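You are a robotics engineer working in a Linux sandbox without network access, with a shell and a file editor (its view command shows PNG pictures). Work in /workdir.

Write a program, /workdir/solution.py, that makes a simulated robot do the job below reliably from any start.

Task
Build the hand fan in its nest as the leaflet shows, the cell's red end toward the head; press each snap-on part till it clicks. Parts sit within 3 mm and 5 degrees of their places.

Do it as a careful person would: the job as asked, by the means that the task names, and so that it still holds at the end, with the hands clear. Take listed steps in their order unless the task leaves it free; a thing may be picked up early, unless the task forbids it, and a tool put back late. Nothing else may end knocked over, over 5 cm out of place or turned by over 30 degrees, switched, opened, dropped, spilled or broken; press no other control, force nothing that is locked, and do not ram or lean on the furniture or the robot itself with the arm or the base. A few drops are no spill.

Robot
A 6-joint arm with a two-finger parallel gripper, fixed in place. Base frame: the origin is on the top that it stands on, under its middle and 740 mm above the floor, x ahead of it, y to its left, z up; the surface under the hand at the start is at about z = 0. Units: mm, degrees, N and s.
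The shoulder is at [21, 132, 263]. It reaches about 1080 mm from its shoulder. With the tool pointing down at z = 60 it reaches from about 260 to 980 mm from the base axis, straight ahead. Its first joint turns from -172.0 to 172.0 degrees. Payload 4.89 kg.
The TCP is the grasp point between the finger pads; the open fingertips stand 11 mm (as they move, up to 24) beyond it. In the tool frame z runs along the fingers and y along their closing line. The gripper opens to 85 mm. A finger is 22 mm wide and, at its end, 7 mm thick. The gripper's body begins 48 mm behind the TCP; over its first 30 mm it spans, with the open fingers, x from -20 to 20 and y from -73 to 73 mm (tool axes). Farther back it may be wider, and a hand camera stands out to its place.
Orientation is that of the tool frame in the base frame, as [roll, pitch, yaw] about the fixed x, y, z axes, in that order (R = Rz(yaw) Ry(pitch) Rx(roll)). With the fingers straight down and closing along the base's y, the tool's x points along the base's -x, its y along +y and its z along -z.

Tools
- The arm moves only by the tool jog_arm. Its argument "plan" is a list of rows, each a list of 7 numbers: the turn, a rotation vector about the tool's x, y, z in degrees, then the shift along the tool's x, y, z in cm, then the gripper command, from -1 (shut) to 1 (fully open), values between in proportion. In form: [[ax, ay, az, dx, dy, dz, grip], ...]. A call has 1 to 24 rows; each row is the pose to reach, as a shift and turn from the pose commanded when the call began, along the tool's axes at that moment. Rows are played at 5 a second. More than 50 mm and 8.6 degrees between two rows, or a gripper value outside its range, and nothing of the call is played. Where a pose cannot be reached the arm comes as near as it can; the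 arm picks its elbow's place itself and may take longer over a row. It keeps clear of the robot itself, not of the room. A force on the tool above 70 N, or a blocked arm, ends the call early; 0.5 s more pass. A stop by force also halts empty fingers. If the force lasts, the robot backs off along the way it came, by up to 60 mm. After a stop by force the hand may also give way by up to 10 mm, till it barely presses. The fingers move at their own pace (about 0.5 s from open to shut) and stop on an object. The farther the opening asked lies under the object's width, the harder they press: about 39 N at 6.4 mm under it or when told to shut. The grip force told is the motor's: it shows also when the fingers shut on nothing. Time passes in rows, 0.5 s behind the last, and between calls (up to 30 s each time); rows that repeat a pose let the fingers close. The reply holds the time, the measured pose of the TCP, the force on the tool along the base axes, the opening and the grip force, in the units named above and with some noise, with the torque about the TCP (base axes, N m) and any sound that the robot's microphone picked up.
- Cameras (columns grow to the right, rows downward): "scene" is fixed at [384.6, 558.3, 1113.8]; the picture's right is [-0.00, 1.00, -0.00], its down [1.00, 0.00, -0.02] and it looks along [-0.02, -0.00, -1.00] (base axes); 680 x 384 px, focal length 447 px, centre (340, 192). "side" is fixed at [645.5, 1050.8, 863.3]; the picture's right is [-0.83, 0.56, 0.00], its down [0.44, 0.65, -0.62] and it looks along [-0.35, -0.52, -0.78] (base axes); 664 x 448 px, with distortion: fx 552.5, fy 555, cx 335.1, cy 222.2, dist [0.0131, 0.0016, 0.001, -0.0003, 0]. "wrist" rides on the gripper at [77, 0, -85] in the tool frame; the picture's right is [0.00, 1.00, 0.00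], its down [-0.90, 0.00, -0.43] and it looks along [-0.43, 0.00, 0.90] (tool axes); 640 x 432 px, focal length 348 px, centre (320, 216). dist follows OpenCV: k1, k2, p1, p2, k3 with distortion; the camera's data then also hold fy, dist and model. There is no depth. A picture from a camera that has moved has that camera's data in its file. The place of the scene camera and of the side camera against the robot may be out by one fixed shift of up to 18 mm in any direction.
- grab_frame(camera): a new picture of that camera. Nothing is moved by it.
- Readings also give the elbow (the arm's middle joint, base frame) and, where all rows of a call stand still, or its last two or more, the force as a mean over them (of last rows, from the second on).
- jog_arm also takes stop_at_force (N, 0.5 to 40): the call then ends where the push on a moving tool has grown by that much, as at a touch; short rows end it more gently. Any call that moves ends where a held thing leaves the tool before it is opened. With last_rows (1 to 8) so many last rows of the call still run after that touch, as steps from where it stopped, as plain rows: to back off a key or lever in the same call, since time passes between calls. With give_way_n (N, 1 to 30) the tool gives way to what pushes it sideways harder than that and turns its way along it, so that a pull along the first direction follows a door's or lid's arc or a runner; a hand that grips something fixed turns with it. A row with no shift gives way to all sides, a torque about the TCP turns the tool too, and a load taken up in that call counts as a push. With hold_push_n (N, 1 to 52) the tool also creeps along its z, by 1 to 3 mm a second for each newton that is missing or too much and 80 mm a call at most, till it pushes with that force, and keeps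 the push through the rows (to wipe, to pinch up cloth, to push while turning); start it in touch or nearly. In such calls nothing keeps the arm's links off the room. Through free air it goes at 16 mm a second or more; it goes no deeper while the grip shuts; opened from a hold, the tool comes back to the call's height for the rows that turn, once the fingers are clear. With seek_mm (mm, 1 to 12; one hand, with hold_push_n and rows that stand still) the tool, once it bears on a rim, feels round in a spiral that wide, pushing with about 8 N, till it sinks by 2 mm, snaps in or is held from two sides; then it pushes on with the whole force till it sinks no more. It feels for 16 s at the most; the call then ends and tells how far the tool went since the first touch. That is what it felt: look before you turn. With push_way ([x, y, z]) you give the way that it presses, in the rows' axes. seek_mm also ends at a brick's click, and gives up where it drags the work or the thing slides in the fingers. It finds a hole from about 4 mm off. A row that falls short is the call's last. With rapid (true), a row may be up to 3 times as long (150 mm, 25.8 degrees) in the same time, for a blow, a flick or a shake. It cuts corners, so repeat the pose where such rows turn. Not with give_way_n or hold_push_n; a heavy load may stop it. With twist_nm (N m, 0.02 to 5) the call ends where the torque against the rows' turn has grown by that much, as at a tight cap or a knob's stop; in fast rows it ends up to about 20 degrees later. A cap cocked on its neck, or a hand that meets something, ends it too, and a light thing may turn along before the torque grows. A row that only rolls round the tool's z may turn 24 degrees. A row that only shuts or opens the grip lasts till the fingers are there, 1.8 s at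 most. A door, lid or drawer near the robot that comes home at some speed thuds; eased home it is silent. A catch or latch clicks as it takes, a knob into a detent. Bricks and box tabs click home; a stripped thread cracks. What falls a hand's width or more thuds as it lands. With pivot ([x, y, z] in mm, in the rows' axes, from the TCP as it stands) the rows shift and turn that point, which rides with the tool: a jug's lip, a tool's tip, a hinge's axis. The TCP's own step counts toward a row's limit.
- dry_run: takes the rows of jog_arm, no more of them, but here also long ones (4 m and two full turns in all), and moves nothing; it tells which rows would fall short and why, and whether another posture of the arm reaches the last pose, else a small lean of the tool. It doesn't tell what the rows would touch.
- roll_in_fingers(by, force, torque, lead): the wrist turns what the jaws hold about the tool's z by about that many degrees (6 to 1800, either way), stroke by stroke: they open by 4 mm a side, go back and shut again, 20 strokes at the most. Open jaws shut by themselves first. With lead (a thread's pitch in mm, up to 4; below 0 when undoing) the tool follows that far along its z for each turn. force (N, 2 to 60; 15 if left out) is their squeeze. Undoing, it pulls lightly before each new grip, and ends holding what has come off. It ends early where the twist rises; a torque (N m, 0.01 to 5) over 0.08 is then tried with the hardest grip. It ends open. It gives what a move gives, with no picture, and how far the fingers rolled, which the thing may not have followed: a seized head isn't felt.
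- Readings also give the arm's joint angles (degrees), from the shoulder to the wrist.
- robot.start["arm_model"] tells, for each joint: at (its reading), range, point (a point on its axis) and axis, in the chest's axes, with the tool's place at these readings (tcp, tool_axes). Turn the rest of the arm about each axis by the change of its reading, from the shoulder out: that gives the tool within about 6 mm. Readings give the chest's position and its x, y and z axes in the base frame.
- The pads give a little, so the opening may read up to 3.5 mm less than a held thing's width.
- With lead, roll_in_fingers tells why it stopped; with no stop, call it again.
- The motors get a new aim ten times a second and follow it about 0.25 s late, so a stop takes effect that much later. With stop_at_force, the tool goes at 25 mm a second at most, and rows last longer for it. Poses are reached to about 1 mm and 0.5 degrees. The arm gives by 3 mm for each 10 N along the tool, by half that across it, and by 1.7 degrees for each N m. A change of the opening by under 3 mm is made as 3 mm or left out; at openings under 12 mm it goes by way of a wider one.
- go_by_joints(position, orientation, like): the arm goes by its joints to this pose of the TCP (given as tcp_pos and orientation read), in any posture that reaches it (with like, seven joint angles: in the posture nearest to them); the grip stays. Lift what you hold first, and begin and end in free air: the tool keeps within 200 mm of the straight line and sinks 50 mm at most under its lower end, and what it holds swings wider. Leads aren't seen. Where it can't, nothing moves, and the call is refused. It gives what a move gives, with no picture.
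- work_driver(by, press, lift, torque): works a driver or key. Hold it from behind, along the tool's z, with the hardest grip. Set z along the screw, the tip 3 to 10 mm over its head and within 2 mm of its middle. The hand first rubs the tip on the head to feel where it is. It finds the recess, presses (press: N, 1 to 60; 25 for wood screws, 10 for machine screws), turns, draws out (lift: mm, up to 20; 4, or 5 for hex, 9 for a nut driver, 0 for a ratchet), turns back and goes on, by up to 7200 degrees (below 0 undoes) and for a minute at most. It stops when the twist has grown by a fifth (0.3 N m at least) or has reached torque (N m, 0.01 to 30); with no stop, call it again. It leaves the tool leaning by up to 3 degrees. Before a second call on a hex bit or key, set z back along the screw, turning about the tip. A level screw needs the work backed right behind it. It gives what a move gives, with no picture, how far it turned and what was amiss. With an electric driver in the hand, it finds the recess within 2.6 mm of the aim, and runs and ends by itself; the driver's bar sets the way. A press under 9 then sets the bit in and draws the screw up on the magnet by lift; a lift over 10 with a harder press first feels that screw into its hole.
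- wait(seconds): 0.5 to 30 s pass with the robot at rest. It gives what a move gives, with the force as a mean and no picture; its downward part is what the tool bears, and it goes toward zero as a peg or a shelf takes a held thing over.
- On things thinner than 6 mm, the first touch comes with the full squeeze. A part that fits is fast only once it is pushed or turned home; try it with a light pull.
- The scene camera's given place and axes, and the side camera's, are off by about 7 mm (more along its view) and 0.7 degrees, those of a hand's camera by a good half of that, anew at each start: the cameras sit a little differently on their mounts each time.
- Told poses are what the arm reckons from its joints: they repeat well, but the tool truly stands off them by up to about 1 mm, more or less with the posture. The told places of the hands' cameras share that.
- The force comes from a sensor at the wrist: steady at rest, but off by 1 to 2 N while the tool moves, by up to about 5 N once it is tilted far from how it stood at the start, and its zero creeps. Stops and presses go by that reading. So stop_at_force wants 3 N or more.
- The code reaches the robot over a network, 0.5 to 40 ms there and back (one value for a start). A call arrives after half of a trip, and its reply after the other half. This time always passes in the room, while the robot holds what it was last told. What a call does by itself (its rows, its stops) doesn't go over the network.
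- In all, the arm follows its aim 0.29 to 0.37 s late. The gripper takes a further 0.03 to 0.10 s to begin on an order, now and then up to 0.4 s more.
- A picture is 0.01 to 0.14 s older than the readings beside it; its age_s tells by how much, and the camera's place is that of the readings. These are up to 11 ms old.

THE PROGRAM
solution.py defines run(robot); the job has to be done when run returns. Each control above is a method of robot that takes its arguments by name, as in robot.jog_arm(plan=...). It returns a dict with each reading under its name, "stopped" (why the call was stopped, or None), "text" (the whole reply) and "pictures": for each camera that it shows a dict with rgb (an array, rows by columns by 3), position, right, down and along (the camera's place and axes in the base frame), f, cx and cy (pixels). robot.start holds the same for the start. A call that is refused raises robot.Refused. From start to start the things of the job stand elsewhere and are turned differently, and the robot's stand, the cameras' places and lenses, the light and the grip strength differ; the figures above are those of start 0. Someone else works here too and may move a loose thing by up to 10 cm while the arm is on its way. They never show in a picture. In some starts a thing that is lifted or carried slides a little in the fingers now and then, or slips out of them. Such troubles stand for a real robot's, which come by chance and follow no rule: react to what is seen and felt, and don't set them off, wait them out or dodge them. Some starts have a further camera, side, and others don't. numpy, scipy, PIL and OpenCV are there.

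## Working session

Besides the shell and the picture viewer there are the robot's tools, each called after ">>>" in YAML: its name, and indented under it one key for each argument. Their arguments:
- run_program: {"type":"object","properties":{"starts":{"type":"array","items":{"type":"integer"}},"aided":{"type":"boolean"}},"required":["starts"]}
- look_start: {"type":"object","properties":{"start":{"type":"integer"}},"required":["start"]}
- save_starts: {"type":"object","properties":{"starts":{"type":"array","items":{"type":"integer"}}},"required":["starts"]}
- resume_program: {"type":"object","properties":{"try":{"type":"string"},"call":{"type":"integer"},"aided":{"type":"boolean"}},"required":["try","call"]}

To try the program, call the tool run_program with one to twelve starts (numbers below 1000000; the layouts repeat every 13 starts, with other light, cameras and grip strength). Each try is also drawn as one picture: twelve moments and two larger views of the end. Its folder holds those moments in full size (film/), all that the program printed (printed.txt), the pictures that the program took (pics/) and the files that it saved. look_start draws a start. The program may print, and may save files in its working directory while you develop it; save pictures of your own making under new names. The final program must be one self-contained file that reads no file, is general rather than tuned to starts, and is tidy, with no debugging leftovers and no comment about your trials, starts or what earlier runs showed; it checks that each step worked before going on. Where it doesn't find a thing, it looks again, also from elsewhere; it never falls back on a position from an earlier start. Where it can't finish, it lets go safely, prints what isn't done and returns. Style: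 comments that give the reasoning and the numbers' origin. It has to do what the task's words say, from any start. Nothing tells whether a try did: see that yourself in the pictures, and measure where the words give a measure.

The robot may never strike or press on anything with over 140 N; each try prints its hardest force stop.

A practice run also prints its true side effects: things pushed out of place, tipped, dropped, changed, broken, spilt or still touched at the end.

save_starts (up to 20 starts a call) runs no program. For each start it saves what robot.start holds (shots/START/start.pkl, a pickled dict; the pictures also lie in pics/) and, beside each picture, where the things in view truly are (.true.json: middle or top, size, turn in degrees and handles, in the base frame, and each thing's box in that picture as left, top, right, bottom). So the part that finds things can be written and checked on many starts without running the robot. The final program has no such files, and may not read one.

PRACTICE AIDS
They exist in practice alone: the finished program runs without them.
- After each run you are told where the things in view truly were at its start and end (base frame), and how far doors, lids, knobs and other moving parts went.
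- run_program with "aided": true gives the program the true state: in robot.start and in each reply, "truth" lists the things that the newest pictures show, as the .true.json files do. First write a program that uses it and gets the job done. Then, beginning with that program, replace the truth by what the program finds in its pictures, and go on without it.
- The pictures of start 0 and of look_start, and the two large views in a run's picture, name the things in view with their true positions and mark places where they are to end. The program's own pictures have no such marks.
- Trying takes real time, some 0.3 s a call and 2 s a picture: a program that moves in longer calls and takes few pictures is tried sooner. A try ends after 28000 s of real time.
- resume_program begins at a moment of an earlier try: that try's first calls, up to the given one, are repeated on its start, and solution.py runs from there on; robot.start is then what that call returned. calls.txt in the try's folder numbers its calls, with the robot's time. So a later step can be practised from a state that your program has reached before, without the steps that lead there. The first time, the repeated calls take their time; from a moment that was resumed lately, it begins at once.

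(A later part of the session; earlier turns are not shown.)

```bash
cd /workdir && cat src/i_hand.py src/j_build.py
```

```text
# ---------------------------------------------------------------- picking up and setting down

Grip = collections.namedtuple('Grip', 'tool width')  # the tool's pose in the part's frame, and what the pads hold


def grip_at(x, tips, width, yaw, lean=0, lying=shift()):
    """Fingers at the place x of a part, their ends at the height tips, leaning toward the camera's side."""
    # The more the 22 mm wide fingers lean, the nearer to their lower corner the place has to be for them to cover it.
    corner = np.clip(lean / 3.5, -11, 11)
    tips += (11 - abs(corner)) * abs(np.sin(np.radians(lean)))
    tool = shift(x, 0, tips) @ turn(Z, yaw) @ turn(Y, lean) @ shift(-corner, 0, reach_of_tips(width)) @ DOWN
    return Grip(inv(lying) @ tool, width)


def upright_grips(name):
    """The grips with which a part can be fitted, best first: the camera sees most when it looks toward the head."""
    x, tips, width = PARTS[name][:3]
    if name == 'shell':
        return [grip_at(x + along, tips + up, width, yaw, lean)
                for yaw in (0, 180) for lean in (0, 8, -8) for up in (0, 4) for along in (0, 15, -20)]
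    return [grip_at(x, tips, width, yaw) for yaw in ((180, 0) if LOOKS[name].period == 360 else range(0, 360, 15))]


def pinch_grips(name, T):
    """Grips for moving a part that has any pose T; first those from its upper side, for they can set it upright."""
    look, ranked = LOOKS[name], []
    solids = [faces(body) for body in look.shape.bodies]
    # Leaning, the hand reaches farther; to one side of the part, the fingers get past a neighbour.
    stances = [(lean, 0) for lean in range(-60, 51, 10)] + [(0, -7.5), (0, 7.5)]
    for P, width in PINCHES[name]:
        across = (T @ P)[:3, 1]
        if abs(across[2]) > 0.5:
            continue
        ahead = unit(np.cross(across, Z))
        F = inv(T) @ pose(at(T @ P), np.c_[ahead, across, np.cross(ahead, across)])
        hand = hand_points(min(WIDEST, round(width + 10)))
        # The last 2 mm of the pads hold poorly, so on a low part the tips have to go almost down to what it lies on.
        for depth, yaw, (lean, aside) in itertools.product((6, 5, 3.7, 2.5, 1.5), (0, 180), stances):
            tool = F @ grip_at(aside, -depth, width, yaw, lean).tool
            # On their way down, neither the fingers nor the palm may meet the part itself.
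            points = np.vstack([apply(tool, hand) + height * T[2, :3] for height in (1, 6, 12, 18)])
            points = points[norm(points - look.shape.middle, axis=1) < look.shape.radius + 2]
            if not any(((points @ planes[:, :3].T + planes[:, 3]).max(1) < 1).any() for planes in solids):
                rank = max(slope(-(look.lying @ tool)[:3, 2]), 20) + 0.3 * abs(lean) + 2 * abs(aside)
                ranked.append((rank + 60 * abs(across[2]) + 40 / depth + width / 4, Grip(tool, width)))
    return [grip for _, grip in sorted(ranked, key=lambda item: item[0])]


def postures(name, held, width):
    """Poses over a level frame in which to let go of a part that is held askew, best first.

    The hand cannot lean far enough to set every part upright, and need not: a part that is let go with its middle
    over its underside tips onto that. Failing this, it is left on its side, to be taken again.
    """
    look, hand, ranked = LOOKS[name], hand_points(min(WIDEST, round(width + 7))), []
    for lean, roll in itertools.product(range(-70, 46, 5), range(-30, 31, 10)):
        W = turn(Y, lean) @ turn(X, roll) @ DOWN
        corners, middle = apply(W @ held, look.shape.corners), apply(W @ held, look.shape.middle)
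        lowest = corners[corners[:, 2].argmin()]
        rise = max(-lowest[2], 0.5 - apply(W, hand)[:, 2].min())
        up = (W @ held @ inv(look.lying))[:3, 2]
        tilt = slope(up)
        rights_itself = tilt < 10 or tilt < 90 and (lowest - middle)[:2] @ unit(up[:2]) > 1
        rank = middle[2] + rise + 2 * (lowest[2] + rise) + (tilt / 20 if rights_itself else 100 + abs(tilt - 90) / 2)
        ranked.append((rank, shift(-middle[0], -middle[1], rise) @ W @ held))
    return [S for _, S in sorted(ranked, key=lambda item: item[0])[:40:3]]


class Handler(Surveyor):
    def __init__(self, robot):
        super().__init__(robot)
        self.load = None  # the name of the part in the fingers,
        self.held = None  # its pose in the tool frame,
        self.width = None  # its width between the pads,
        self.askew = False  # and whether that pose is unfit or unsure, so that it has to be set down and found anew
        self.failed = []  # tool poses at which the fingers met something or got no hold
        self.doubt = None  # the support under which a part is taken to have slid

    def hand(self):
        load = LOOKS[self.load].shape.placed(self.held) if self.load else []
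        if self.load == 'shell':  # should it slide, its head droops
            load += SHELL.placed(self.held @ turn(Y, 17) @ shift(z=-18))
        return np.vstack([super().hand(), *(skin(body, 10) for body in load)])

    def pace(self):
        """Parts are carried at 100 mm a second, so that one that slips out is not flung."""
        return 0.42 if self.load else 1

    def holding(self):
        """Empty fingers come to the opening asked; a part stops them 10 mm short of it, less what the pads give."""
        return self.arm.gap > self.arm.opening + 3

    def roomy(self, name, grips):
        """Yields the grips for which the robot has room, with the opening to come down with; the roomiest first."""
        T, coarse = self.room[name], self.room.relief(4, [name])
        ease = functools.cache(lambda k: self.room.fits(T @ grips[k].tool, BODY, coarse, 40)
                               and self.arm.linkage.margin(T @ grips[k].tool))
        left = list(range(len(grips)))
        # The joints' margin, and the fingers' distance from other things and from the part. Failed grips come last.
        demands = (12, 8, 7), (1, 8, 7), (1, 2, 6), (1, 0.7, 3)
        for failures, (joints, margin, play) in itertools.product((0, 1), demands):
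            fine = self.room.relief(margin, [name], at(T), 4)
            for k in left.copy():
                G, opening = T @ grips[k].tool, min(WIDEST, round(grips[k].width + 2 * play))
                points = apply(G, sweep_points(grips[k].width, opening))
                if ((points[:, 2] >= fine(points)).all() and ease(k) > joints
                        and sum(np.less(apart(G, other), (4, 15)).all() for other in self.failed) <= failures):
                    left.remove(k)
                    yield *grips[k], opening

    def close_on(self, name, width):
        """Grips a part. Without a proper hold the fingers open as wide as before, lest it stay wedged between them."""
        arm, opening = self.arm, self.arm.opening
        self.lose(name)
        with contextlib.suppress(Trouble):
            arm.grip(width - 10)
            # The thin shell gives by 5 mm in the grip, the pads by up to 3.5 mm, and a fallen part may turn between
            # them. A wider gap means that something else is held as well.
            if self.holding() and -(8 if name == 'shell' or self.fallen(name) else 3.5) < arm.gap - width < 1.5:
                return
        arm.grip(opening)
        raise Trouble(f'the fingers did not get hold of the {name}')

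    def take(self, name, grips):
        """Picks a part up with the first of the grips that the robot can get to; False if there is none."""
        arm, period, T = self.arm, self.looks[name].period, self.room[name]
        for tool, width, arm.opening in itertools.islice(self.roomy(name, grips), 40):
            if self.reach(shift(z=40) @ T @ tool, [T @ tool]):
                break
        else:
            return False
        G, T = T @ tool, self.sight(name, self.look(), 9, 36 if period < 360 else 12)
        if period < 360:
            tool = inv(T) @ pose(at(T) - at(G @ inv(tool))) @ G  # a round part may have any turn in the hand
        arm.move(shift(z=32) @ T @ tool)
        arm.feel((T @ tool)[2, 3], 4)
        self.failed.append(T @ tool)
        if arm.pose[2, 3] > (T @ tool)[2, 3] + 2:
            self.lose(name)
            raise Trouble(f'the fingers met something over the {name}')
        # The part may have been moved while the hand came down.
        T = self.sight(name, self.look(), 4, 3)
        miss = six_of(inv(T @ tool) @ arm.pose)
        if norm(miss[:2]) > 3:
            raise Trouble(f'the {name} is not in the middle of the fingers')
        self.close_on(name, width)
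        self.failed.pop()
        # The pads centre the part between them, but leave it as it was along them.
        self.load, self.held, self.width = name, shift(-miss[0], 0, -miss[2]) @ inv(tool), width
        self.askew = self.fallen(name)
        arm.rise(15)
        return True

    def in_hand(self, view):
        """Measures how the load sits in the fingers."""
        shape, pads = LOOKS[self.load].shape, view.hand @ shift(z=20)
        # The thin shell gives in the grip, and all of it gets narrower.
        squash = np.diag([1, self.arm.gap / self.width if shape is SHELL else 1, 1, 1])
        gripped = view.hand @ self.held @ squash
        # One picture hardly tells the distance of a small part, so that is taken from where the part was gripped.
        freedom = (3, 1, 2, 1, 3, 2) if shape is SHELL else (1.5, 0.5, 0.15, 0.3, 2 if shape is BOARD else 0.5, 1)
        T, support = refine([view], shape, gripped, freedom, (5, 3, 2, 1.5), pads)
        # For the same reason a slide shows, but cannot be measured well enough to fit the part by. A part that sits as
        # it was gripped shows 0.58 of its edges or more, unless the light is poor: then a fresh grip shows no more.
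        self.askew = support < self.doubt or abs(six_of(inv(gripped) @ T)[0]) > 1.5
        if self.askew or not self.holding():
            self.doubt = max(0.3, min(self.doubt, support - 0.05))
            raise Trouble(f'the {self.load} has slid in the fingers')
        self.held = inv(view.hand) @ T @ inv(squash)
        view.hide(shape, T)

    def let_go(self):
        """Opens just enough to free the load, and leaves upward."""
        self.arm.ease()
        self.lost[self.load], self.load = at(self.arm.goal @ self.held) * (1, 1, 0), None
        self.arm.grip(self.width + 7)
        self.arm.rise(35)

    def layings(self):
        """Yields poses of the load on free places of the bench, from one that is near by and little turned on."""
        look, origin, now = LOOKS[self.load], self.arm.linkage.origin, self.arm.goal
        relief, outline = self.room.relief(25), np.vstack([skin(body, 20) for body in look.shape.bodies])
        for S in postures(self.load, self.held, self.width) if self.askew else [look.lying]:
            for place in self.room.free_places(at(now))[::2]:
                # Turned along with the arm at first, for then the hand leans the same way to the base as now.
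                swing = bearing(place - origin) - bearing(at(now) - origin)
                swing += bearing(now[:3, 1]) - bearing((S @ inv(self.held))[:3, 1])
                for T in (flat(place, swing + yaw) @ S for yaw in sorted(range(-150, 181, 30), key=abs)):
                    if (relief(apply(T, outline)) < 0).all():
                        yield T

    def put_aside(self, suits=lambda T: True):
        """Sets the load down on the bench, in a pose that suits."""
        name, arm, touched = self.load, self.arm, []
        hand, relief = hand_points(min(WIDEST, round(self.width + 7))), self.room.relief(25)
        for T in self.layings():
            W = T @ inv(self.held)
            if (all(norm(at(T) - place) > 50 for place in touched) and arm.linkage.margin(W) > 8
                    and self.room.fits(shift(z=3) @ W, hand, relief, 40) and suits(T)
                    and self.reach(shift(z=28) @ W, [W])):
                arm.feel(W[2, 3] - 10, 2)
                if arm.pose[2, 3] < W[2, 3] + 10 + self.askew * LOOKS[name].shape.radius / 6:
                    self.let_go()
                    if not self.askew:
                        self.enter(name, T)
                    return
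                touched.append(at(T))
                arm.rise(20)
        raise Trouble(f'there is no room to set the {name} down')

    def take_suited(self, name, grips):
        """Picks a part up with one of the grips; if it lies too near, too far or hemmed in, only moves it: False."""
        if self.take(name, grips):
            return True
        T, arm = self.room[name], self.arm
        if self.stands(name) or not self.take(name, pinch_grips(name, T)):
            self.lose(name)
            raise Trouble(f'the hand cannot get at the {name}')
        relief = self.room.relief(8)

        def workable(G, width):
            over = shift(z=40) @ G
            return (self.room.fits(shift(z=1) @ G, hand_points(round(width + 14)), relief, 40)
                    and arm.linkage.margin(G) > 3 and arm.accepts([*arm.linkage.swing(arm.goal, over), G]))

        self.put_aside(lambda S: self.askew or norm(at(S) - at(T)) > 50
                       and any(workable(S @ tool, width) for tool, width in grips))
        return False


# ---------------------------------------------------------------- building the fan

HARDEST = 55  # N; snap fits take up to 45 N, and the robot stops itself at 70 N
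CATCH = 14  # N; enough to slide a part down a chamfer, and harmless on a rim


class Builder(Handler):
    def placings(self, name, base, seats, held, width):
        """Those of a part's seats in the base at which the robot has room when it holds the part so."""
        # The grips were chosen to clear the fixtures and what is in them, by less than a relief could tell.
        hand, relief = hand_points(round(width + 7)), self.room.relief(2, [name, base, 'nest', 'board', 'cell'])
        tools = [self.room[base] @ seat @ inv(held) for seat in seats]
        return [seat for seat, W in zip(seats, tools)
                if self.arm.linkage.margin(W) > 3 and self.room.fits(W, hand, relief, 40)]

    def seats(self, name, held):
        """A part's poses in its base; a round part is turned so that the camera is over the handle if it can be."""
        if LOOKS[name].period == 360:
            return [PARTS[name].seat]
        return [PARTS[name].seat @ turn(Z, yaw - bearing(held[0, :3])) for yaw in (180, 160, 200, 135, 225, 90, 270, 0)]

    def refit(self, base, views):
        """Measures the holder, the nest, or the fan, which lies level in the nest but has some play in it."""
        if base == 'holder':
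            return self.sight(base, views[0], 5, 3)
        shape, T = self.room.things[base]
        # The camera's height is known no better than the tool's, so the height has some freedom in the fit.
        F, support = refine(views, shape, T, (1, 1, 0.4, 0.15, 0.15, 0.7), (5, 3, 2, 1.5))
        if support < 0.3:
            raise Trouble(f'the {base} is not where it should be')
        self.room.things[base] = shape, flat(at(F), bearing(F[:3, 0]), T[2, 3])
        return self.room[base]

    def gate(self, T):
        """A pose beside the nest on the way to T, so that a load is not carried along over the open fan."""
        N = self.room['nest']
        side = apply(inv(N), at(self.arm.goal))[1]
        return [N @ shift(0, np.clip(side, -130, 130)) @ inv(N) @ T] if abs(side) > 60 else []

    def aim(self, base, seats, height):
        """Brings the load this high over a seat. Gives the tool pose that would seat it, from one picture of both."""
        seats = self.placings(self.load, base, seats, self.held, self.width)
        tools = [shift(z=height) @ self.room[base] @ seat @ inv(self.held) for seat in seats]
        seat = seats[self.go(*tools) if base == 'holder' else self.go(*tools, via=self.gate)]
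        view = self.look()
        self.in_hand(view)
        return self.refit(base, [view]) @ seat @ inv(self.held)

    def left(self, W):
        """How far the tool still is over W."""
        return self.arm.pose[2, 3] - W[2, 3]

    def press(self, W, limit, slack=2.5, past=2.5):
        """Goes down to and past W in steps of 1.5 mm, or 5 N, till a click. The limit holds within the slack of W."""
        arm = self.arm
        for _ in range(60):
            if arm.clicked or self.left(W) < -past or arm.push > (limit if self.left(W) < slack else CATCH):
                break
            # The hand gives way to side forces, so that a chamfer can lead the part; while free, it keeps over W.
            x, y, _ = 0.7 * (arm.force / (2 * STIFFNESS) + (at(W) - at(arm.pose)) * (arm.push < 3))
            arm.call([shift(x, y, -1.5) @ arm.goal])
        arm.ease()

    def probe(self, base, W, limit):
        """Presses toward W; a part that catches is lifted and tried a little to each side. True once it is in."""
        arm = self.arm
        rings = [r * heading(a) for r in (0.6, 1.2) for a in (0, 180, 90, 270, 45, 225, 135, 315)]
        for number, offset in enumerate([0 * X] + rings):
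            aside = pose(self.room[base][:3, :3] @ offset) @ W
            if number:
                arm.settle(shift(z=self.left(W) + 2.5) @ aside)
            # A snap begins 1 mm over W, and rims catch from 4 mm up. If the part stops between the two wherever
            # it is tried, it sits lower in the fingers than it was taken to.
            slack = 2.5 if number < 5 else 4
            self.press(aside, limit, slack)
            if arm.clicked or self.left(W) < slack:
                return True
        return False

    def stand_board(self):
        """The board lies flat but goes in upright, so it is taken at a slant and stood in the holder's slot."""
        self.locate('holder')
        H = self.room['holder']
        yaws = bearing(at(H) - self.arm.linkage.origin) + np.array([180, 135, 225, 90, 270, 0])
        H, support = identify([self.view_from(at(H), yaws, 200)], LOOKS['holder'], H)
        if support < 0.4:
            self.lose('holder')
            raise Trouble('the holder is no longer where it was seen')
        self.room.things['holder'] = HOLDER, H
        # The fingers' corners go near the top edge, so that they stay over the slot's posts. Of a board on its back
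        # they take the socket, for its edges lie too low.
        x, tips, width = (6, 1.5, 8.5) if self.fallen('board') else (8, 0.4, 26)
        grips = [grip_at(x, tips, width, 0, lean, self.looks['board'].lying) for lean in (40, 35)]
        grips = [grip for grip in grips if self.placings('board', 'holder', SLOTS, inv(grip.tool), 26)]
        if not grips:
            raise Missing('there is no room to stand the board in the holder')
        if self.take_suited('board', grips):
            self.width = 26  # however it is held, the fingers have to open wider than the board to leave it
            self.slot_board()

    def slot_board(self):
        W = self.aim('holder', SLOTS, 16)
        self.arm.settle(shift(z=10.5) @ W)
        if not self.probe('holder', W, 4):
            self.askew = True
            raise Trouble('the board misses the slot of the holder')
        self.let_go()
        self.enter('board', W @ self.held, STANDING_BOARD)

    def pick(self, name):
        base = 'nest' if name == 'shell' else 'fan'
        grips = [grip for grip in upright_grips(name)
                 if self.placings(name, base, self.seats(name, inv(grip.tool)), inv(grip.tool), grip.width)]
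        if not grips:
            raise Missing(f'there is no room to fit the {name}')
        return self.take_suited(name, grips)

    def insert(self, name):
        """Lowers the load onto its seat and, if the fingers can follow it there, presses it home."""
        arm, part = self.arm, PARTS[name]
        stroke = part.mouth - part.seat[2, 3]
        W = self.aim('nest' if name == 'shell' else 'fan', self.seats(name, self.held), stroke + 8)
        if name == 'tail':
            # It has to pass the handle's end, 1.5 mm off, before it comes in over the tab.
            outboard = pose(-1.5 * self.room['fan'][:3, 0]) @ W
            arm.settle(shift(z=stroke + 2) @ outboard)
            self.press(outboard, CATCH, past=-15.5)
            arm.call([pose(at(W) - at(outboard)) @ arm.goal])
        else:
            arm.settle(shift(z=stroke + 2) @ W)
        if name in ('shell', 'cell'):
            # The shell only lies in the nest. The fingers meet the shell's walls with the cell 6 mm over its seat.
            self.press(W, 4, 8.5)
            seated = self.left(W) < (2.5 if name == 'shell' else 8.5)
        else:
            # The board does not snap: it slides down its guides to the shell's floor.
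            seated = self.probe('fan', W, CATCH if name == 'board' else HARDEST)
        if not seated:
            self.askew = True  # it may not be held as it was taken to be
            raise Trouble(f'the {name} does not go in')
        self.let_go()

    def push_home(self, name):
        """Presses a part that lies on its seat home with the fingertips; on the motor they straddle the shaft."""
        arm, part = self.arm, PARTS[name]
        arm.opening = 8 if name == 'motor' else 0
        tools = [self.room['fan'] @ part.seat @ grip_at(part.x, part.top, arm.opening, yaw).tool for yaw in (180, 0)]
        W = tools[self.go(*(shift(z=15) @ W for W in tools))]
        arm.feel(W[2, 3] - 3)
        self.press(W, HARDEST, 6)
        arm.rise(35)

    def on_seat(self, name):
        """Looks whether a part that was let go or lost over the nest lies on its seat."""
        if name not in self.lost or self.room.beside_nest(self.lost[name]) > 0:
            return False
        look, views = STANDING_BOARD if name == 'board' else LOOKS[name], list(self.watch_nest().values())
        seat = self.refit('nest' if name == 'shell' else 'fan', views) @ PARTS[name].seat
        # Until it is pressed, the cell lies aslant on its spring contact, its middle 5 mm up.
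        rise, slant = (7, 12) if name == 'cell' else (2.5, 3.5)
        guesses = [seat @ shift(z=rise / 2) @ turn(Z, yaw) @ turn(Y, pitch)
                   for yaw in (range(0, 72, 4) if name == 'rotor' else [0]) for pitch in np.linspace(-slant, slant, 7)]
        T = search(views, look.shape, guesses, lattice(2, 1, rise / 2))[0]
        freedom = (2, 2, 2, 2 * (name != 'cell'), 2, 2 * bool(look.period))
        T, support = refine(views, look.shape, T, freedom, (3, 2, 1.5))
        # The shell's own edges give a support of up to 0.55 without the part, which adds 0.2 or more.
        without = refine(list(self.earlier.values()), look.shape, T, freedom, (3, 2, 1.5))[1]
        # The task allows 3 mm and 5 degrees. Of the board only the top edge shows well; its guides keep it upright.
        edge = shift(z=19.8 * (name == 'board'))
        error = inv(seat @ edge) @ T @ edge
        yaw = abs(bearing(error[:3, 0])) * (look.period == 360)
        if (support < max(0.5, without + 0.11) or norm(error[:2, 3]) > 2 or abs(error[2, 3]) > rise or yaw > 3.5
                or slope(error[:3, 2]) > slant and name != 'board' or not right_way_round(name, views, T)):
            return False
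        if name == 'shell':
            self.room.things['fan'] = SHELL, flat(at(T), bearing(T[:3, 0]), NEST_TOP)
        return True

    def recover(self):
        """Gets the hand free after a step has failed."""
        arm = self.arm
        arm.ease()
        if self.load and (arm.clicked or not self.holding()):
            self.let_go()
        elif arm.pose[2, 3] < 130:
            arm.rise(30)

    def advance(self, name):
        """Does the next thing that the part needs; True once it is fitted."""
        if self.load:
            self.put_aside()
        elif self.arm.clicked:
            return True
        elif self.on_seat(name):
            if not PARTS[name].top:
                return True
            self.push_home(name)
        else:
            self.locate(name)
            if name == 'board' and (self.looks[name] is LOOKS[name] or self.looks[name].lying is BOARD_ON_BACK):
                self.stand_board()
            elif self.fallen(name):
                self.take_suited(name, [])
            elif self.pick(name):
                self.insert(name)
        return False

    def install(self, name):
        self.arm.clicked, self.failed, self.doubt = False, [], 0.55
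        for _ in range(30):
            try:
                if self.advance(name):
                    break
            except Trouble as trouble:
                print(f'{name}: {trouble}')
                with contextlib.suppress(Trouble):
                    self.recover()
        else:
            raise Missing(f'the {name} could not be fitted')
        self.loose.remove(name)
        if name != 'shell':
            fan, T = self.room.things['fan']
            shape = BOARD_TOP if name == 'board' else LOOKS[name].shape
            self.room.things['fan'] = fan.plus(shape, PARTS[name].seat), T
        with contextlib.suppress(Trouble):
            self.earlier = self.watch_nest()
            self.refit('fan', list(self.earlier.values()))

    def leave(self):
        """Ends with the hand empty and clear; a load that is left over is lowered till it bears."""
        with contextlib.suppress(Trouble):
            if self.load:
                self.put_aside()
        with contextlib.suppress(Trouble):
            if self.load:
                self.arm.feel(0, 3)
                self.let_go()
                self.arm.rise(60)


def run(robot):
    builder, to_do = Builder(robot), list(PARTS)
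    try:
        builder.survey()
        while to_do:
            builder.install(to_do[0])
            to_do.pop(0)
        print('The fan is built.')
    except (Trouble, Missing) as trouble:
        print(f'Stopped: {trouble}. Not fitted: {", ".join(to_do)}.')
    builder.leave()
```

```bash
cd /workdir && cat src/a_geo.py src/e_arm.py src/f_room.py; cat dev/t40.py; cat dev/ed.py; cat dev/wrap.py; cat dev/ls.sh
```

```text
"""Builds the hand fan in its nest, in the leaflet's order.

The hand camera is first calibrated against the nest, and all things are found by fitting models of their edges to
its pictures. Each part is measured again from close by, picked up, measured in the fingers in one picture with the
shell, and pressed home till the microphone hears it click. The shell and the board, which only rest in their places,
are checked in pictures. A part that is moved, slides in the fingers or falls is looked for, set right and taken again.
"""
import collections
import contextlib
import copy
import functools
import itertools

import cv2
import numpy as np
from scipy.spatial import ConvexHull
from scipy.spatial.transform import Rotation

# ---------------------------------------------------------------- geometry
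# Poses are 4 x 4 matrices; lengths are in mm and angles in degrees.

X, Y, Z = np.eye(3)
inv = np.linalg.inv
norm = np.linalg.norm


def unit(v):
    return np.asarray(v, float) / norm(v)


def pose(place=(0, 0, 0), axes=np.eye(3)):
    T = np.eye(4)
    T[:3, :3], T[:3, 3] = axes, place
    return T


def shift(x=0, y=0, z=0):
    return pose((x, y, z))


def turn(axis, degrees):
    return pose(axes=Rotation.from_rotvec(unit(axis) * degrees, degrees=True).as_matrix())


def nudge(six):
    """The pose for a shift (first three numbers) and a rotation vector (last three)."""
    return pose(six[:3], Rotation.from_rotvec(six[3:], degrees=True).as_matrix())


def six_of(T):
    return np.r_[T[:3, 3], Rotation.from_matrix(T[:3, :3]).as_rotvec(degrees=True)]


def apply(T, points):
    return np.asarray(points, float) @ T[:3, :3].T + T[:3, 3]


def at(T):
    return T[:3, 3].copy()


def heading(degrees):
    return np.array([np.cos(np.radians(degrees)), np.sin(np.radians(degrees)), 0])


def bearing(v):
    return np.degrees(np.arctan2(v[1], v[0]))


def slope(v):
    """The angle between a direction and straight up."""
    return np.degrees(np.arctan2(norm(v[:2]), v[2]))


def flat(place, yaw, z=0):
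    """The upright pose at height z over or under a place."""
    return shift(place[0], place[1], z) @ turn(Z, yaw)


def apart(A, B):
    """Distance and angle between two poses."""
    six = six_of(inv(A) @ B)
    return norm(six[:3]), norm(six[3:])


DOWN = turn(X, 180)  # fingers straight down, closing along y, the camera on the +x side


# ---------------------------------------------------------------- the arm

class Trouble(Exception):
    """A step did not work out; a fresh attempt may."""


class Missing(Exception):
    """The job cannot go on."""


WIDEST = 85  # the gripper's full opening
STIFFNESS = 10 / 3  # N for each mm that the arm gives along the tool; twice that across it


def between(A, B, step=45, twist=8):
    """Poses along the straight line from A to B, no farther apart than a row may be."""
    six = six_of(inv(A) @ B)
    count = int(max(1, np.ceil(norm(six[:3]) / step), np.ceil(norm(six[3:]) / twist)))
    return [A @ nudge(six * k / count) for k in range(1, count + 1)]


class Linkage:
    """The arm's geometry in its usual posture; the link lengths are those of the arm model."""

    def __init__(self, start):
        model = start['arm_model']
        self.origin = np.add(model['point'][0], start['chest position'])
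        self.limits = np.delete(model['range'], 2, axis=0)  # the third of the seven joints is a dummy
        self.limits[2] = 20, 160  # a straighter elbow moves the hand poorly; a sharper one meets the robot's body

    def solve(self, T):
        """Joint angles and the centres of the two elbow and three wrist housings; None if out of reach."""
        x, _, z, place = T[:3].T
        wrist = place - 242.1 * z - self.origin
        if norm(wrist[:2]) < 160:
            return None
        j1 = bearing(wrist) - np.degrees(np.arcsin(134 / norm(wrist[:2])))
        out, side = heading(j1), heading(j1 + 90)
        if abs(z @ side) > 0.9:
            return None
        back = unit(np.cross(side, z))
        upper = wrist + 100 * back
        u, v = upper @ out, upper[2]
        cosine = (u * u + v * v - 425 ** 2 - 392 ** 2) / (2 * 425 * 392)
        if abs(cosine) > 1:
            return None
        j3 = np.arccos(cosine)
        j2 = np.arctan2(u, v) - np.arctan2(392 * np.sin(j3), 425 + 392 * cosine)
        j4 = j2 + j3 + np.arctan2(-back[2], -back @ out)
        j6 = np.arctan2(np.cross(back, x) @ z, back @ x)
        joints = np.r_[j1, np.degrees([j2, j3, j4, np.arccos(z @ side), j6])]
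        elbow = 425 * (np.sin(j2) * out + np.cos(j2) * Z)
        return joints, self.origin + [elbow + 138 * side, elbow, upper - 134 * side, upper, wrist]

    def margin(self, T):
        """How many degrees the joints stay from their limits at T (negative if it cannot be reached)."""
        solution = self.solve(T)
        if solution is None:
            return -99
        room = np.minimum(solution[0] - self.limits[:, 0], self.limits[:, 1] - solution[0])
        return room.min()

    def axes(self, joints):
        j1, j2, j3, j4, j5, j6 = joints
        return (turn(Z, j1) @ turn(Y, j2 + j3 - j4) @ turn(X, 90 - j5) @ turn(Z, 180 - j6) @ DOWN)[:3, :3]

    def at_ease(self, T):
        """T moved toward or away from the base to where the hand can turn and rise freely."""
        wrist = (at(T) - 242.1 * T[:3, 2] - self.origin) * (1, 1, 0)
        return pose(unit(wrist) * np.clip(norm(wrist), 420, 750) - wrist) @ T

    def swing(self, A, B):
        """Poses from A to B round the base, with the wrist turning the way that its limits allow."""
        joints = [self.solve(T)[0] for T in (A, B)]
        wrists = [at(T) - 242.1 * T[:3, 2] - self.origin for T in (A, B)]
        polar = [np.array([norm(w[:2]), bearing(w), at(T)[2]]) for w, T in zip(wrists, (A, B))]

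        def point(t):
            radius, angle, height = polar[0] + (polar[1] - polar[0]) * t
            axes = self.axes(joints[0] + (joints[1] - joints[0]) * t)
            place = self.origin + radius * heading(angle) + 242.1 * axes[:, 2]
            return pose((place[0], place[1], height), axes)

        fine = [point(t) for t in np.linspace(0, 1, 9)]
        count = int(np.ceil(8 * max((np.array(apart(P, Q)) / (45, 8)).max() for P, Q in zip(fine, fine[1:]))))
        return [point(k / count) for k in range(1, count)] + [B]


class Arm:
    """Moves the tool to poses in the base frame. Rows count from the commanded pose, so that is tracked."""

    def __init__(self, robot):
        self.robot, self.reading = robot, robot.start
        self.linkage = Linkage(robot.start)
        self.goal, self.opening = self.pose, self.gap
        self.clicked, self.tare = False, np.zeros(3)

    @property
    def pose(self):
        axes = Rotation.from_euler('xyz', self.reading['orientation'], degrees=True)
        return pose(self.reading['tcp_pos'], axes.as_matrix())

    @property
    def gap(self):
        return self.reading['finger_gap']

    @property
    def force(self):
        """The force on the tool, against the reading when it last began to feel its way."""
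        return self.reading['wrist_force'] - self.tare

    @property
    def push(self):
        return self.force[2]

    def rows(self, poses):
        rows, last = [], np.zeros(3)
        for T in poses:
            step, twist = np.split(six_of(inv(self.goal) @ T), 2)
            # Past half a revolution, a rotation vector has to grow on and not flip.
            last = twist - 360 * unit(twist) if norm(twist - last) > 200 else twist
            rows.append(np.r_[last, step / 10, min(1, 2 * self.opening / WIDEST - 1)].tolist())
        return rows

    def accepts(self, poses):
        """Whether the robot, which alone knows its own body and stand, can pass through the poses."""
        some = np.unique(np.linspace(len(poses) - 1, 0, 24).round().astype(int))
        return 'fall short' not in self.robot.dry_run(plan=self.rows([poses[k] for k in some]))['text']

    def call(self, poses, **options):
        """Plays one call's rows; True if the touch that was asked for ended them."""
        try:
            self.reading = self.robot.jog_arm(plan=self.rows(poses), **options)
        except self.robot.Refused as refusal:
            raise Trouble(str(refusal)) from refusal
        self.clicked |= 'snap' in str(self.reading.get('heard'))
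        stopped = self.reading['stopped']
        if not stopped:
            self.goal = poses[-1]
        elif 'as was asked' in stopped:
            way = unit(at(poses[-1]) - at(self.goal))
            self.goal = pose(way * (way @ (at(self.pose) - at(self.goal)))) @ self.goal
            return True
        else:
            self.goal = self.pose
            raise Trouble(stopped)
        return False

    def follow(self, poses):
        """Goes through the poses, in free air."""
        while poses:
            # Beyond half a revolution the rows' rotation vectors would lie farther apart than their poses.
            batch = list(itertools.takewhile(lambda T: apart(self.goal, T)[1] < 170, poses[:24]))
            poses = poses[len(batch):]
            self.call(batch)
            distance, angle = apart(self.goal, self.pose)
            if distance > 6 or angle > 4:
                self.goal = self.pose
                raise Trouble('the arm fell short of a pose')
            if distance > 1 or angle > 0.5:
                # Poses are reached to 1 mm and 0.5 degrees; more than that is drift in the tracking.
                self.goal = self.goal @ nudge(0.7 * six_of(inv(self.goal) @ self.pose))
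                poses = between(self.goal, poses[0]) + poses[1:] if poses else []

    def move(self, T, step=45):
        self.follow(between(self.goal, T, step))

    def settle(self, T):
        """Goes to T and takes out what is left of the sideways error; the arm ignores steps under 0.8 mm."""
        self.move(shift(z=2) @ T, 10)
        self.tare += self.force
        for _ in range(3):
            miss = (at(T) - at(self.pose)) * (1, 1, 0)
            if norm(miss) < 0.25:
                break
            self.call([pose(miss - 0.8 * Z) @ self.goal])

    def feel(self, depth, step=1.5):
        """Goes down to the height depth, or until the push on the tool has grown by 4 N."""
        self.tare += self.force
        poses = between(self.goal, shift(z=depth - self.pose[2, 3]) @ self.goal, step)
        for first in range(0, len(poses), 24):
            if self.call(poses[first:first + 24], stop_at_force=4):
                break

    def ease(self):
        """Takes the push off, so that nothing springs when the fingers open."""
        for _ in range(3):
            if self.push > 4:
                self.call([shift(z=self.push / STIFFNESS) @ self.goal])

    def rise(self, height):
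        self.move(shift(z=height) @ self.goal, 15)

    def grip(self, opening):
        self.opening = max(0, opening)
        self.call([self.goal])

# ---------------------------------------------------------------- keeping clear

def skin(corners, spacing):
    """Points all over the surface of the corners' convex hull."""
    points = []
    for triangle in corners[ConvexHull(corners).simplices]:
        n = int(np.ceil(norm(triangle - np.roll(triangle, 1, axis=0), axis=1).max() / spacing))
        points.append([(i, j, n - i - j) for i in range(n + 1) for j in range(n + 1 - i)] @ triangle / n)
    points = np.vstack(points)
    return points[np.unique((points / (0.6 * spacing)).round(), axis=0, return_index=True)[1]]


# Behind the fingers, in the tool frame: the gripper's body, the wrist sensor, and the camera on its bracket.
BODY = np.vstack([skin(corners, 14) for corners in
                  (box(-20, 20, -73, 73, -78, -48), cylinder(48, -200, -78), box(30, 98, -21, 21, -130, -65))])
# The arm's housings reach 65 mm from their centres, and the forearm's end some 80 mm down, so 100 mm are kept free
# under them. Their upper halves can meet nothing that the lower ones miss.
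HOUSING = np.array([65 * np.cos(dip) * heading(a) - 100 * np.sin(dip) * Z
                    for a in range(0, 360, 30) for dip in (0, 0.5, 1, 1.5)])


@functools.cache
def hand_points(gap):
    """Points on the hand, in the tool frame."""
    return np.vstack([BODY] + [np.vstack([corners, skin(corners, 8)]) for corners in finger_boxes(gap)])


@functools.cache
def sweep_points(width, opening):
    """Points on the room that the fingers sweep as they close from an opening on a width, in the tool frame."""
    return np.vstack([skin(np.vstack(ends), 2.5) for ends in zip(finger_boxes(width), finger_boxes(opening))])


class Room:
    """What is known to stand on the bench."""

    def __init__(self, linkage):
        self.linkage = linkage
        self.things = {'stand': (STAND, shift())}  # name: (shape, pose)

    def __getitem__(self, name):
        return self.things[name][1]

    def bodies(self, names):
        return [body for name in names if name in self.things for body in self.things[name][0].placed(self[name])]

    def floor(self, place):
        """The height of what a thing would lie on at a place: the bench, or the plate of a fixture."""
        for name in {'nest', 'rest', 'holder'} & set(self.things):
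            plate, point = self.things[name][0].bodies[0], apply(inv(self[name]), place)
            if (plate.min(0) < point)[:2].all() and (point < plate.max(0))[:2].all():
                return plate[:, 2].max()
        return 0

    def beside_nest(self, place):
        """How far a place is from the nest's plate."""
        plate, point = NEST.bodies[0], apply(inv(self['nest']), place)
        return norm((point - np.clip(point, plate.min(0), plate.max(0)))[:2])

    def relief(self, margin, without=(), centre=0, zoom=1):
        """Gives a function that tells how high things stand at points, with all of them widened by the margin.

        With a zoom it is that much finer, and holds only around the centre.
        """
        heights = np.full(MAP, -0.1, np.float32)  # under 0 where the bench is bare
        bodies = self.bodies(name for name in self.things if name not in without)
        for body in sorted(bodies, key=lambda body: body[:, 2].max()):
            top = body[:, 2].max() + min(margin - 1.2, 1)
            cv2.fillConvexPoly(heights, cv2.convexHull(cells((body - centre) * zoom)), top)
        heights = cv2.dilate(heights, disc(margin * zoom)).T
        return lambda points: heights[tuple(np.clip(cells((points - centre) * zoom), 0, MAP[0] - 1).T)]

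    def free_places(self, near):
        """Places on the bench that are clear all round and easy to reach, the nearest first."""
        places = apply(self['nest'], list(itertools.product(range(-380, 1, 30), range(-480, 481, 30), [0])))
        reach = norm((places - self.linkage.origin)[:, :2], axis=1)
        places = places[(self.relief(50)(places) < 0) & (reach > 400) & (reach < 780)]
        return places[np.argsort(norm(places - near, axis=1))]

    def robot_points(self, T, hand):
        joints = self.linkage.solve(T)[1]
        centres = np.vstack([joints, np.linspace(joints[1], joints[2], 6)[1:-1]])
        return np.vstack([apply(T, hand), (centres[:, None] + HOUSING).reshape(-1, 3)])

    def lift(self, T, hand, relief):
        """How far the tool would have to rise from T for the hand and the arm to clear the relief."""
        points = self.robot_points(T, hand)
        return (relief(points) - points[:, 2]).max()

    def overhang(self, T, hand):
        """How far the robot stands out toward the walls, which are just past the bench's back and right edges."""
        if self.linkage.margin(T) < 0:
            return np.inf
        if 'nest' not in self.things:
            return 0
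        # The nest is bolted square to the bench, 350 mm from the one edge and 640 mm from the other.
        x, y, _ = apply(inv(self['nest']), self.robot_points(T, hand)).T
        return max(0, x.max() - 330, -640 - y.min())

    def fits(self, T, hand, relief, rise=0):
        """Whether the tool can stand at T, and rise from there."""
        return (self.overhang(T, hand) == 0 and self.lift(T, hand, relief) <= 0
                and self.overhang(shift(z=rise) @ T, hand) == 0)

    def route(self, stops, hand, pace):
        """Rows through the stops: straight up, round the base low over whatever is in the way, and straight down."""
        way = stops[:1] + [T for P, Q in zip(stops, stops[1:]) for T in self.linkage.swing(P, Q)]
        if pace < 1:  # a load is kept low
            way = [shift(z=min(stop[2, 3] for stop in stops) - T[2, 3]) @ T for T in way]
        if not all(map(self.linkage.solve, way)):
            return None
        # Passing 12 mm over at least 20 mm also clears any small part that is no longer where it was seen.
        relief = self.relief(18)
        level = np.array([T[2, 3] for T in way])
        needed = level + [max(0, self.lift(T, hand, lambda points: np.maximum(relief(points), 20) + 12)) for T in way]
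        # The arm cuts corners, so it climbs a row early, comes down a row late and pauses at both ends.
        blocked = np.pad(np.where(needed > level, needed, 0), 1)
        needed = np.max([needed, blocked[:-2], blocked[2:]], axis=0)
        way = [shift(z=z) @ T for z, T in zip(needed - level, way)]
        overhangs = [self.overhang(T, hand) for T in way]
        if max(overhangs) == np.inf or max(overhangs) > overhangs[0] + 10:
            return None
        way = [stops[0], way[0], *way, way[-1], stops[-1]]
        return [T for P, Q in zip(way, way[1:]) for T in between(P, Q, 48 * pace, 8.3 * pace ** 0.5)]
exec(open('/workdir/dev/fake.py').read())
import json
from PIL import Image
def PV(run,n,mount):
    f=f'/workdir/runs/{run}/pics/{n:03d}_wrist'; j=json.load(open(f+'.json')); j['rgb']=np.array(Image.open(f+'.png').convert('RGB'))
    v=View(j,mount,None,85); v.name=str(n); return v
s=pickle.load(open('/workdir/runs/044_start107/state_board.pk','rb'))
b=builder('/workdir/runs/044_start107/state_board.pk',3); b.mount=s['mount']; b.lose('board')
if __name__=='__main__':
  for ns in ((1073,1076,1080),(1073,),(1076,),(1080,),(1096,1099,1102,1105,1108,1111,1115),(1118,1121,1124,1127,1130,1133,1136,1139,1142,1148,1154,1161,1164),(324,327,331)):
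    vs=[PV('043_start107',n,s['mount']) for n in ns]
    for least in (0,):
        print(ns[0],len(ns),least,[('%.2f'%sc,at(F)[:2].round()) for sc,F in b.patches("board",vs)])
def edit(f,*pairs):
    f='/workdir/'+f; s=open(f).read()
    for a,b in pairs:
        if isinstance(a,tuple):
            i=s.index(a[0]); j=s.index(a[1],i) if a[1] else len(s); s=s[:i]+b+s[j:]
        else:
            assert a in s,(f,a[:60]); s=s.replace(a,b)
    open(f,'w').write(s)

# ================= dev wrapper
import pickle,time as _time,traceback,sys
np.set_printoptions(suppress=True,precision=2,linewidth=200)
import builtins
_LOG=open('log.txt','w')
def log(*a): builtins.print(*a,file=_LOG,flush=True)
def print(*a): builtins.print(*a); log('>>>',*a)
_D=dict(n=0,job=None,calls=0,truth={},W=None)
def _desc(T): return '%s yaw %.1f tilt %s'%(at(T),bearing(T[:3,0]),six_of(inv(flat(at(T),bearing(T[:3,0])))@T)[3:5])
def _flush(v):
    im=cv2.resize(v.rgb.astype(np.uint8),None,fx=2,fy=2,interpolation=cv2.INTER_CUBIC)
    for s,P in list(v.items.values())[-14:]:
        _,u,n=v.outline(s,P)
        if len(u):
            for p,d in zip(u,v.nearest_edges(u,n,1.5)):
                cv2.circle(im,tuple(np.round(((p+.5)*2-.5)*8).astype(int)),8,(255,0,255) if abs(d)<1 else (255,200,0),-1,cv2.LINE_AA,3)
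    cv2.imwrite(v.name+'.jpg',im[:,:,::-1],[1,85])
def _tr(r):
    t=r.get('truth') or []
    return {x['name'].split()[-1].replace('loop','tail'):x for x in (t['things'] if isinstance(t,dict) else t)}
class _Robot:
    def __init__(s,r): s.r=r; s.start=r.start; s.Refused=r.Refused
    def __getattr__(s,k):
        def f(**kw):
            _D['calls']+=1; r=getattr(s.r,k)(**kw)
            if k=='grab_frame': _D['last']=r
            if k=='dry_run' and 'fall short' in r['text']: log('   dry',r['text'][:150].replace('\n',' '))
            if k=='jog_arm' and (r['stopped'] and 'as was asked' not in r['stopped'] or r.get('heard') not in (None,'snap')): log('   #%d'%_D['calls'],'STOP',r['stopped'],'HEARD',r.get('heard'),'F',r['wrist_force'],'gap',r['finger_gap'],'tcp',r['tcp_pos'])
            return r
        return f
_look0=Surveyor.look
def _look(self):
    v=_look0(self); r=dict(_D['last']); r['finger_gap']=self.arm.gap; r['mount']=self.mount; r['tcp']=self.arm.pose; _D['n']+=1
    f=sys._getframe(1)
    while f.f_code.co_name in('view_from','<listcomp>','<dictcomp>','views_round','watch_nest'): f=f.f_back
    v.name='%03d_%s_%s'%(_D['n'],f.f_code.co_name,_D.get('part','')); v.items={}; r['things']={k:T for k,(s,T) in self.room.things.items()}
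    r['load'],r['held'],r['call']=getattr(self,'load',None),getattr(self,'held',None),_D['calls']
    pickle.dump(r,open(v.name+'.pkl','wb')); t=_tr(r); _D['truth'].update(t)
    if r['load'] in t:
        x=t[r['load']]; log('   truth in hand',apply(inv(v.hand),x['centre']),'yaw %.0f'%((x['yaw']-bearing(v.hand[:3,0]))%360),'tilt',x.get('tilt'))
    return v
Surveyor.look=_look
_refine=refine
def _name(shape):
    return next((k for k,v in globals().items() if v is shape and k.isupper()),'FAN')
def _note(who,views,shape,T,R,s,extra=''):
    log('   fit',who,_name(shape),[getattr(v,'name','')[:3] for v in views],_desc(R),'moved',six_of(inv(T)@R),'sup %.2f'%s,extra)
    for v in views:
        if hasattr(v,'items'): v.items[_name(shape)]=(shape,R); _flush(v)
def refine(views,shape,T,*a,**k):
    R,s=_refine(views,shape,T,*a,**k); who=sys._getframe(1).f_code.co_name
    if who=='on_seat' and views and views[0] in _D['job'].earlier.values(): log('   before %.2f'%s)
    elif who not in ('<listcomp>','<genexpr>','measure','best','measure_fallen') and not (who=='calibrate' and len(views)==1): _note(who,views,shape,T,R,s)
    return R,s
_measure=measure
def measure(views,look,T,*a):
    R,s=_measure(views,look,T,*a); who=sys._getframe(1).f_code.co_name
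    if who=='sight': _note(who,views,look.shape,T,R,s,'tint %.2f'%views[0].tint(coloured(look,R),look.colour) if look.colour else '')
    return R,s
def _trace(cls,name,before=None,after=None):
    f=getattr(cls,name)
    def g(self,*a,**k):
        if before: before(self,*a)
        r=f(self,*a,**k)
        if after: after(self,r,*a)
        return r
    setattr(cls,name,g)
def _inst(self,n):
    _D['part']=n; log('==',n,'call',_D['calls'],'t',self.arm.reading['time'],'MB',__import__('resource').getrusage(0).ru_maxrss//1024)
    pickle.dump(dict(mount=self.mount,things={k:T for k,(s,T) in self.room.things.items()},loose=self.loose,stations=self.stations,call=_D['calls']),open(f'state_{n}.pk','wb'))
_trace(Builder,'install',_inst)
_trace(Builder,'__init__',None,lambda s,r,*a:_D.update(job=s))
_trace(Builder,'aim',None,lambda s,W,*a:_D.update(W=W))
_trace(Builder,'push_home',lambda s,n:(log('  push_home'),_D.update(W=s.room['fan']@PARTS[n].seat@grip_at(PARTS[n].x,PARTS[n].top,0,180).tool)))
def _press0(s,W,*a): _D['steps']=[]; _D['PW']=W
def _call1(s,r,*a):
    if _D.get('steps') is not None:
        j=_D['job']; R=j.room['fan' if 'fan' in j.room.things else 'nest'][:3,:3]; d=(at(s.pose)-at(_D['W']))@R; F=s.force@R
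        _D['steps'].append((F[2],'%.1f(%.1f,%.1f)'%(d[2],d[0],d[1])+('F%.0f,%.0f,%.0f'%(F[2],F[0],F[1]) if F[2]>2.5 else '')))
def _ease0(s):
    S=_D.get('steps')
    if S:
        k=next((i for i,x in enumerate(S) if x[0]>2.5),len(S)); S=[x[1] for x in S[max(0,k-1):]]
        log('  press',' '.join(S if len(S)<9 else S[:5]+['..']+S[-3:]),'CLICK'*s.clicked,'gap',s.gap)
    _D['steps']=None
def _letgo0(s):
    n=s.load
    if s.arm.clicked and 0:
        s.arm.ease(); v=s.look(); sh=LOOKS[n].shape
        T,a=_refine([v],sh,v.hand@s.held,(1.5,.5,.15,.3,.5,1),(5,3,2,1.5),v.hand@shift(z=20)); v.hide(sh,T)
        S,b=_refine([v],*s.room.things['fan'],(1.5,1.5,.7,.5,.5,1),(5,3,2,1.5)); v.items.update(a=(sh,T),b=(s.room.things['fan'][0],S)); _flush(v)
        log('  BIAS',n,apply(inv(S@PARTS[n].seat),at(T)),'fan moved',six_of(inv(s.room['fan'])@S)[:3],'%.2f %.2f'%(a,b))
_trace(Builder,'press',_press0); _trace(Arm,'call',None,_call1); _trace(Handler,'let_go',_letgo0)
_trace(Arm,'ease',_ease0)
_trace(Surveyor,"check_neighbours",lambda s,*a:_D.update(nb={k:T for k,(_,T) in s.room.things.items()}),lambda s,r,*a:[log("   neighbour",k,six_of(inv(T)@s.room[k])) for k,T in _D["nb"].items() if apart(T,s.room[k])[0]>2])
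_trace(Handler,'take',None,lambda s,r,n,g:log('  take',n,r,r and 'lean %.0f w %.0f'%(slope(-s.arm.goal[:3,2]),s.width),'gap',s.arm.gap,'call',_D['calls']))
_trace(Handler,'put_aside',None,lambda s,r,*a:log('  put aside',at(s.arm.goal)))
_trace(Surveyor,'find_all',None,lambda s,r,ns,v:log('  find_all missing',[n for n in ns if n not in s.room.things]))
_trace(Builder,'on_seat',None,lambda s,r,n:r and log('  on seat',n))
_mf=measure_fallen
def measure_fallen(views,masks,look,*a):
    t=_time.process_time(); T,s=_mf(views,masks,look,*a); C=apply(T,look.shape.corners); n=_name(look.shape).lower(); x=_D['truth'].get(n,{})
    log('  FALLEN',n,[v.name[:3] for v in views],'at',((C.min(0)+C.max(0))/2).round(1),'tilt %.0f'%np.degrees(np.arccos(np.clip(T[2,2],-1,1))),'sup %.2f'%s,'true',x.get('centre'),x.get('tilt'),'%.0fs'%(_time.process_time()-t))
    for v in views: v.items[n]=(look.shape,T); _flush(v)
    return T,s
_run=run
def run(robot):
    t=_time.process_time()
    try: _run(_Robot(robot))
    except Exception: log(traceback.format_exc()); print('CRASH',traceback.format_exc()[-200:])
    j=_D['job']; log('mount',six_of(j.mount),'time',j.arm.reading['time'],'cpu %.0f'%(_time.process_time()-t),'pictures',_D['n'],'calls',_D['calls'])
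    pickle.dump(dict(mount=j.mount,things={k:T for k,(s,T) in j.room.things.items()}),open('final.pkl','wb'))
#!/bin/bash
# very short log for recoveries
grep -E "==|FALLEN|>>>|STOP|SABOT|take .* True|put aside|neighbour|press|on seat|find_all|mount|Error" /workdir/runs/$1/log.txt | sed -n "/== ${2:-shell}/,\$p" | sed -E 's/ +/ /g; s/\[ /[/g; s/^ press .* ([-0-9.]+)\([^)]*\)(F[0-9]+)?[-0-9,]* (CLICK)? ?gap.*/ press \1 \2 \3/; s/\[.([0-9]+).[^]]*\] at/\1/; s/ at \[[^]]*\] in nest frame//; s/; the commanded.*//; s/ gap / g/; s/ call [0-9]+$//; /STOP stopped in row .* the held/d; /saboteur/d' | cut -c1-${3:-130} | awk '/^==/{printf "\n%s",$0;next}{printf " |%s",$0}'; echo
```

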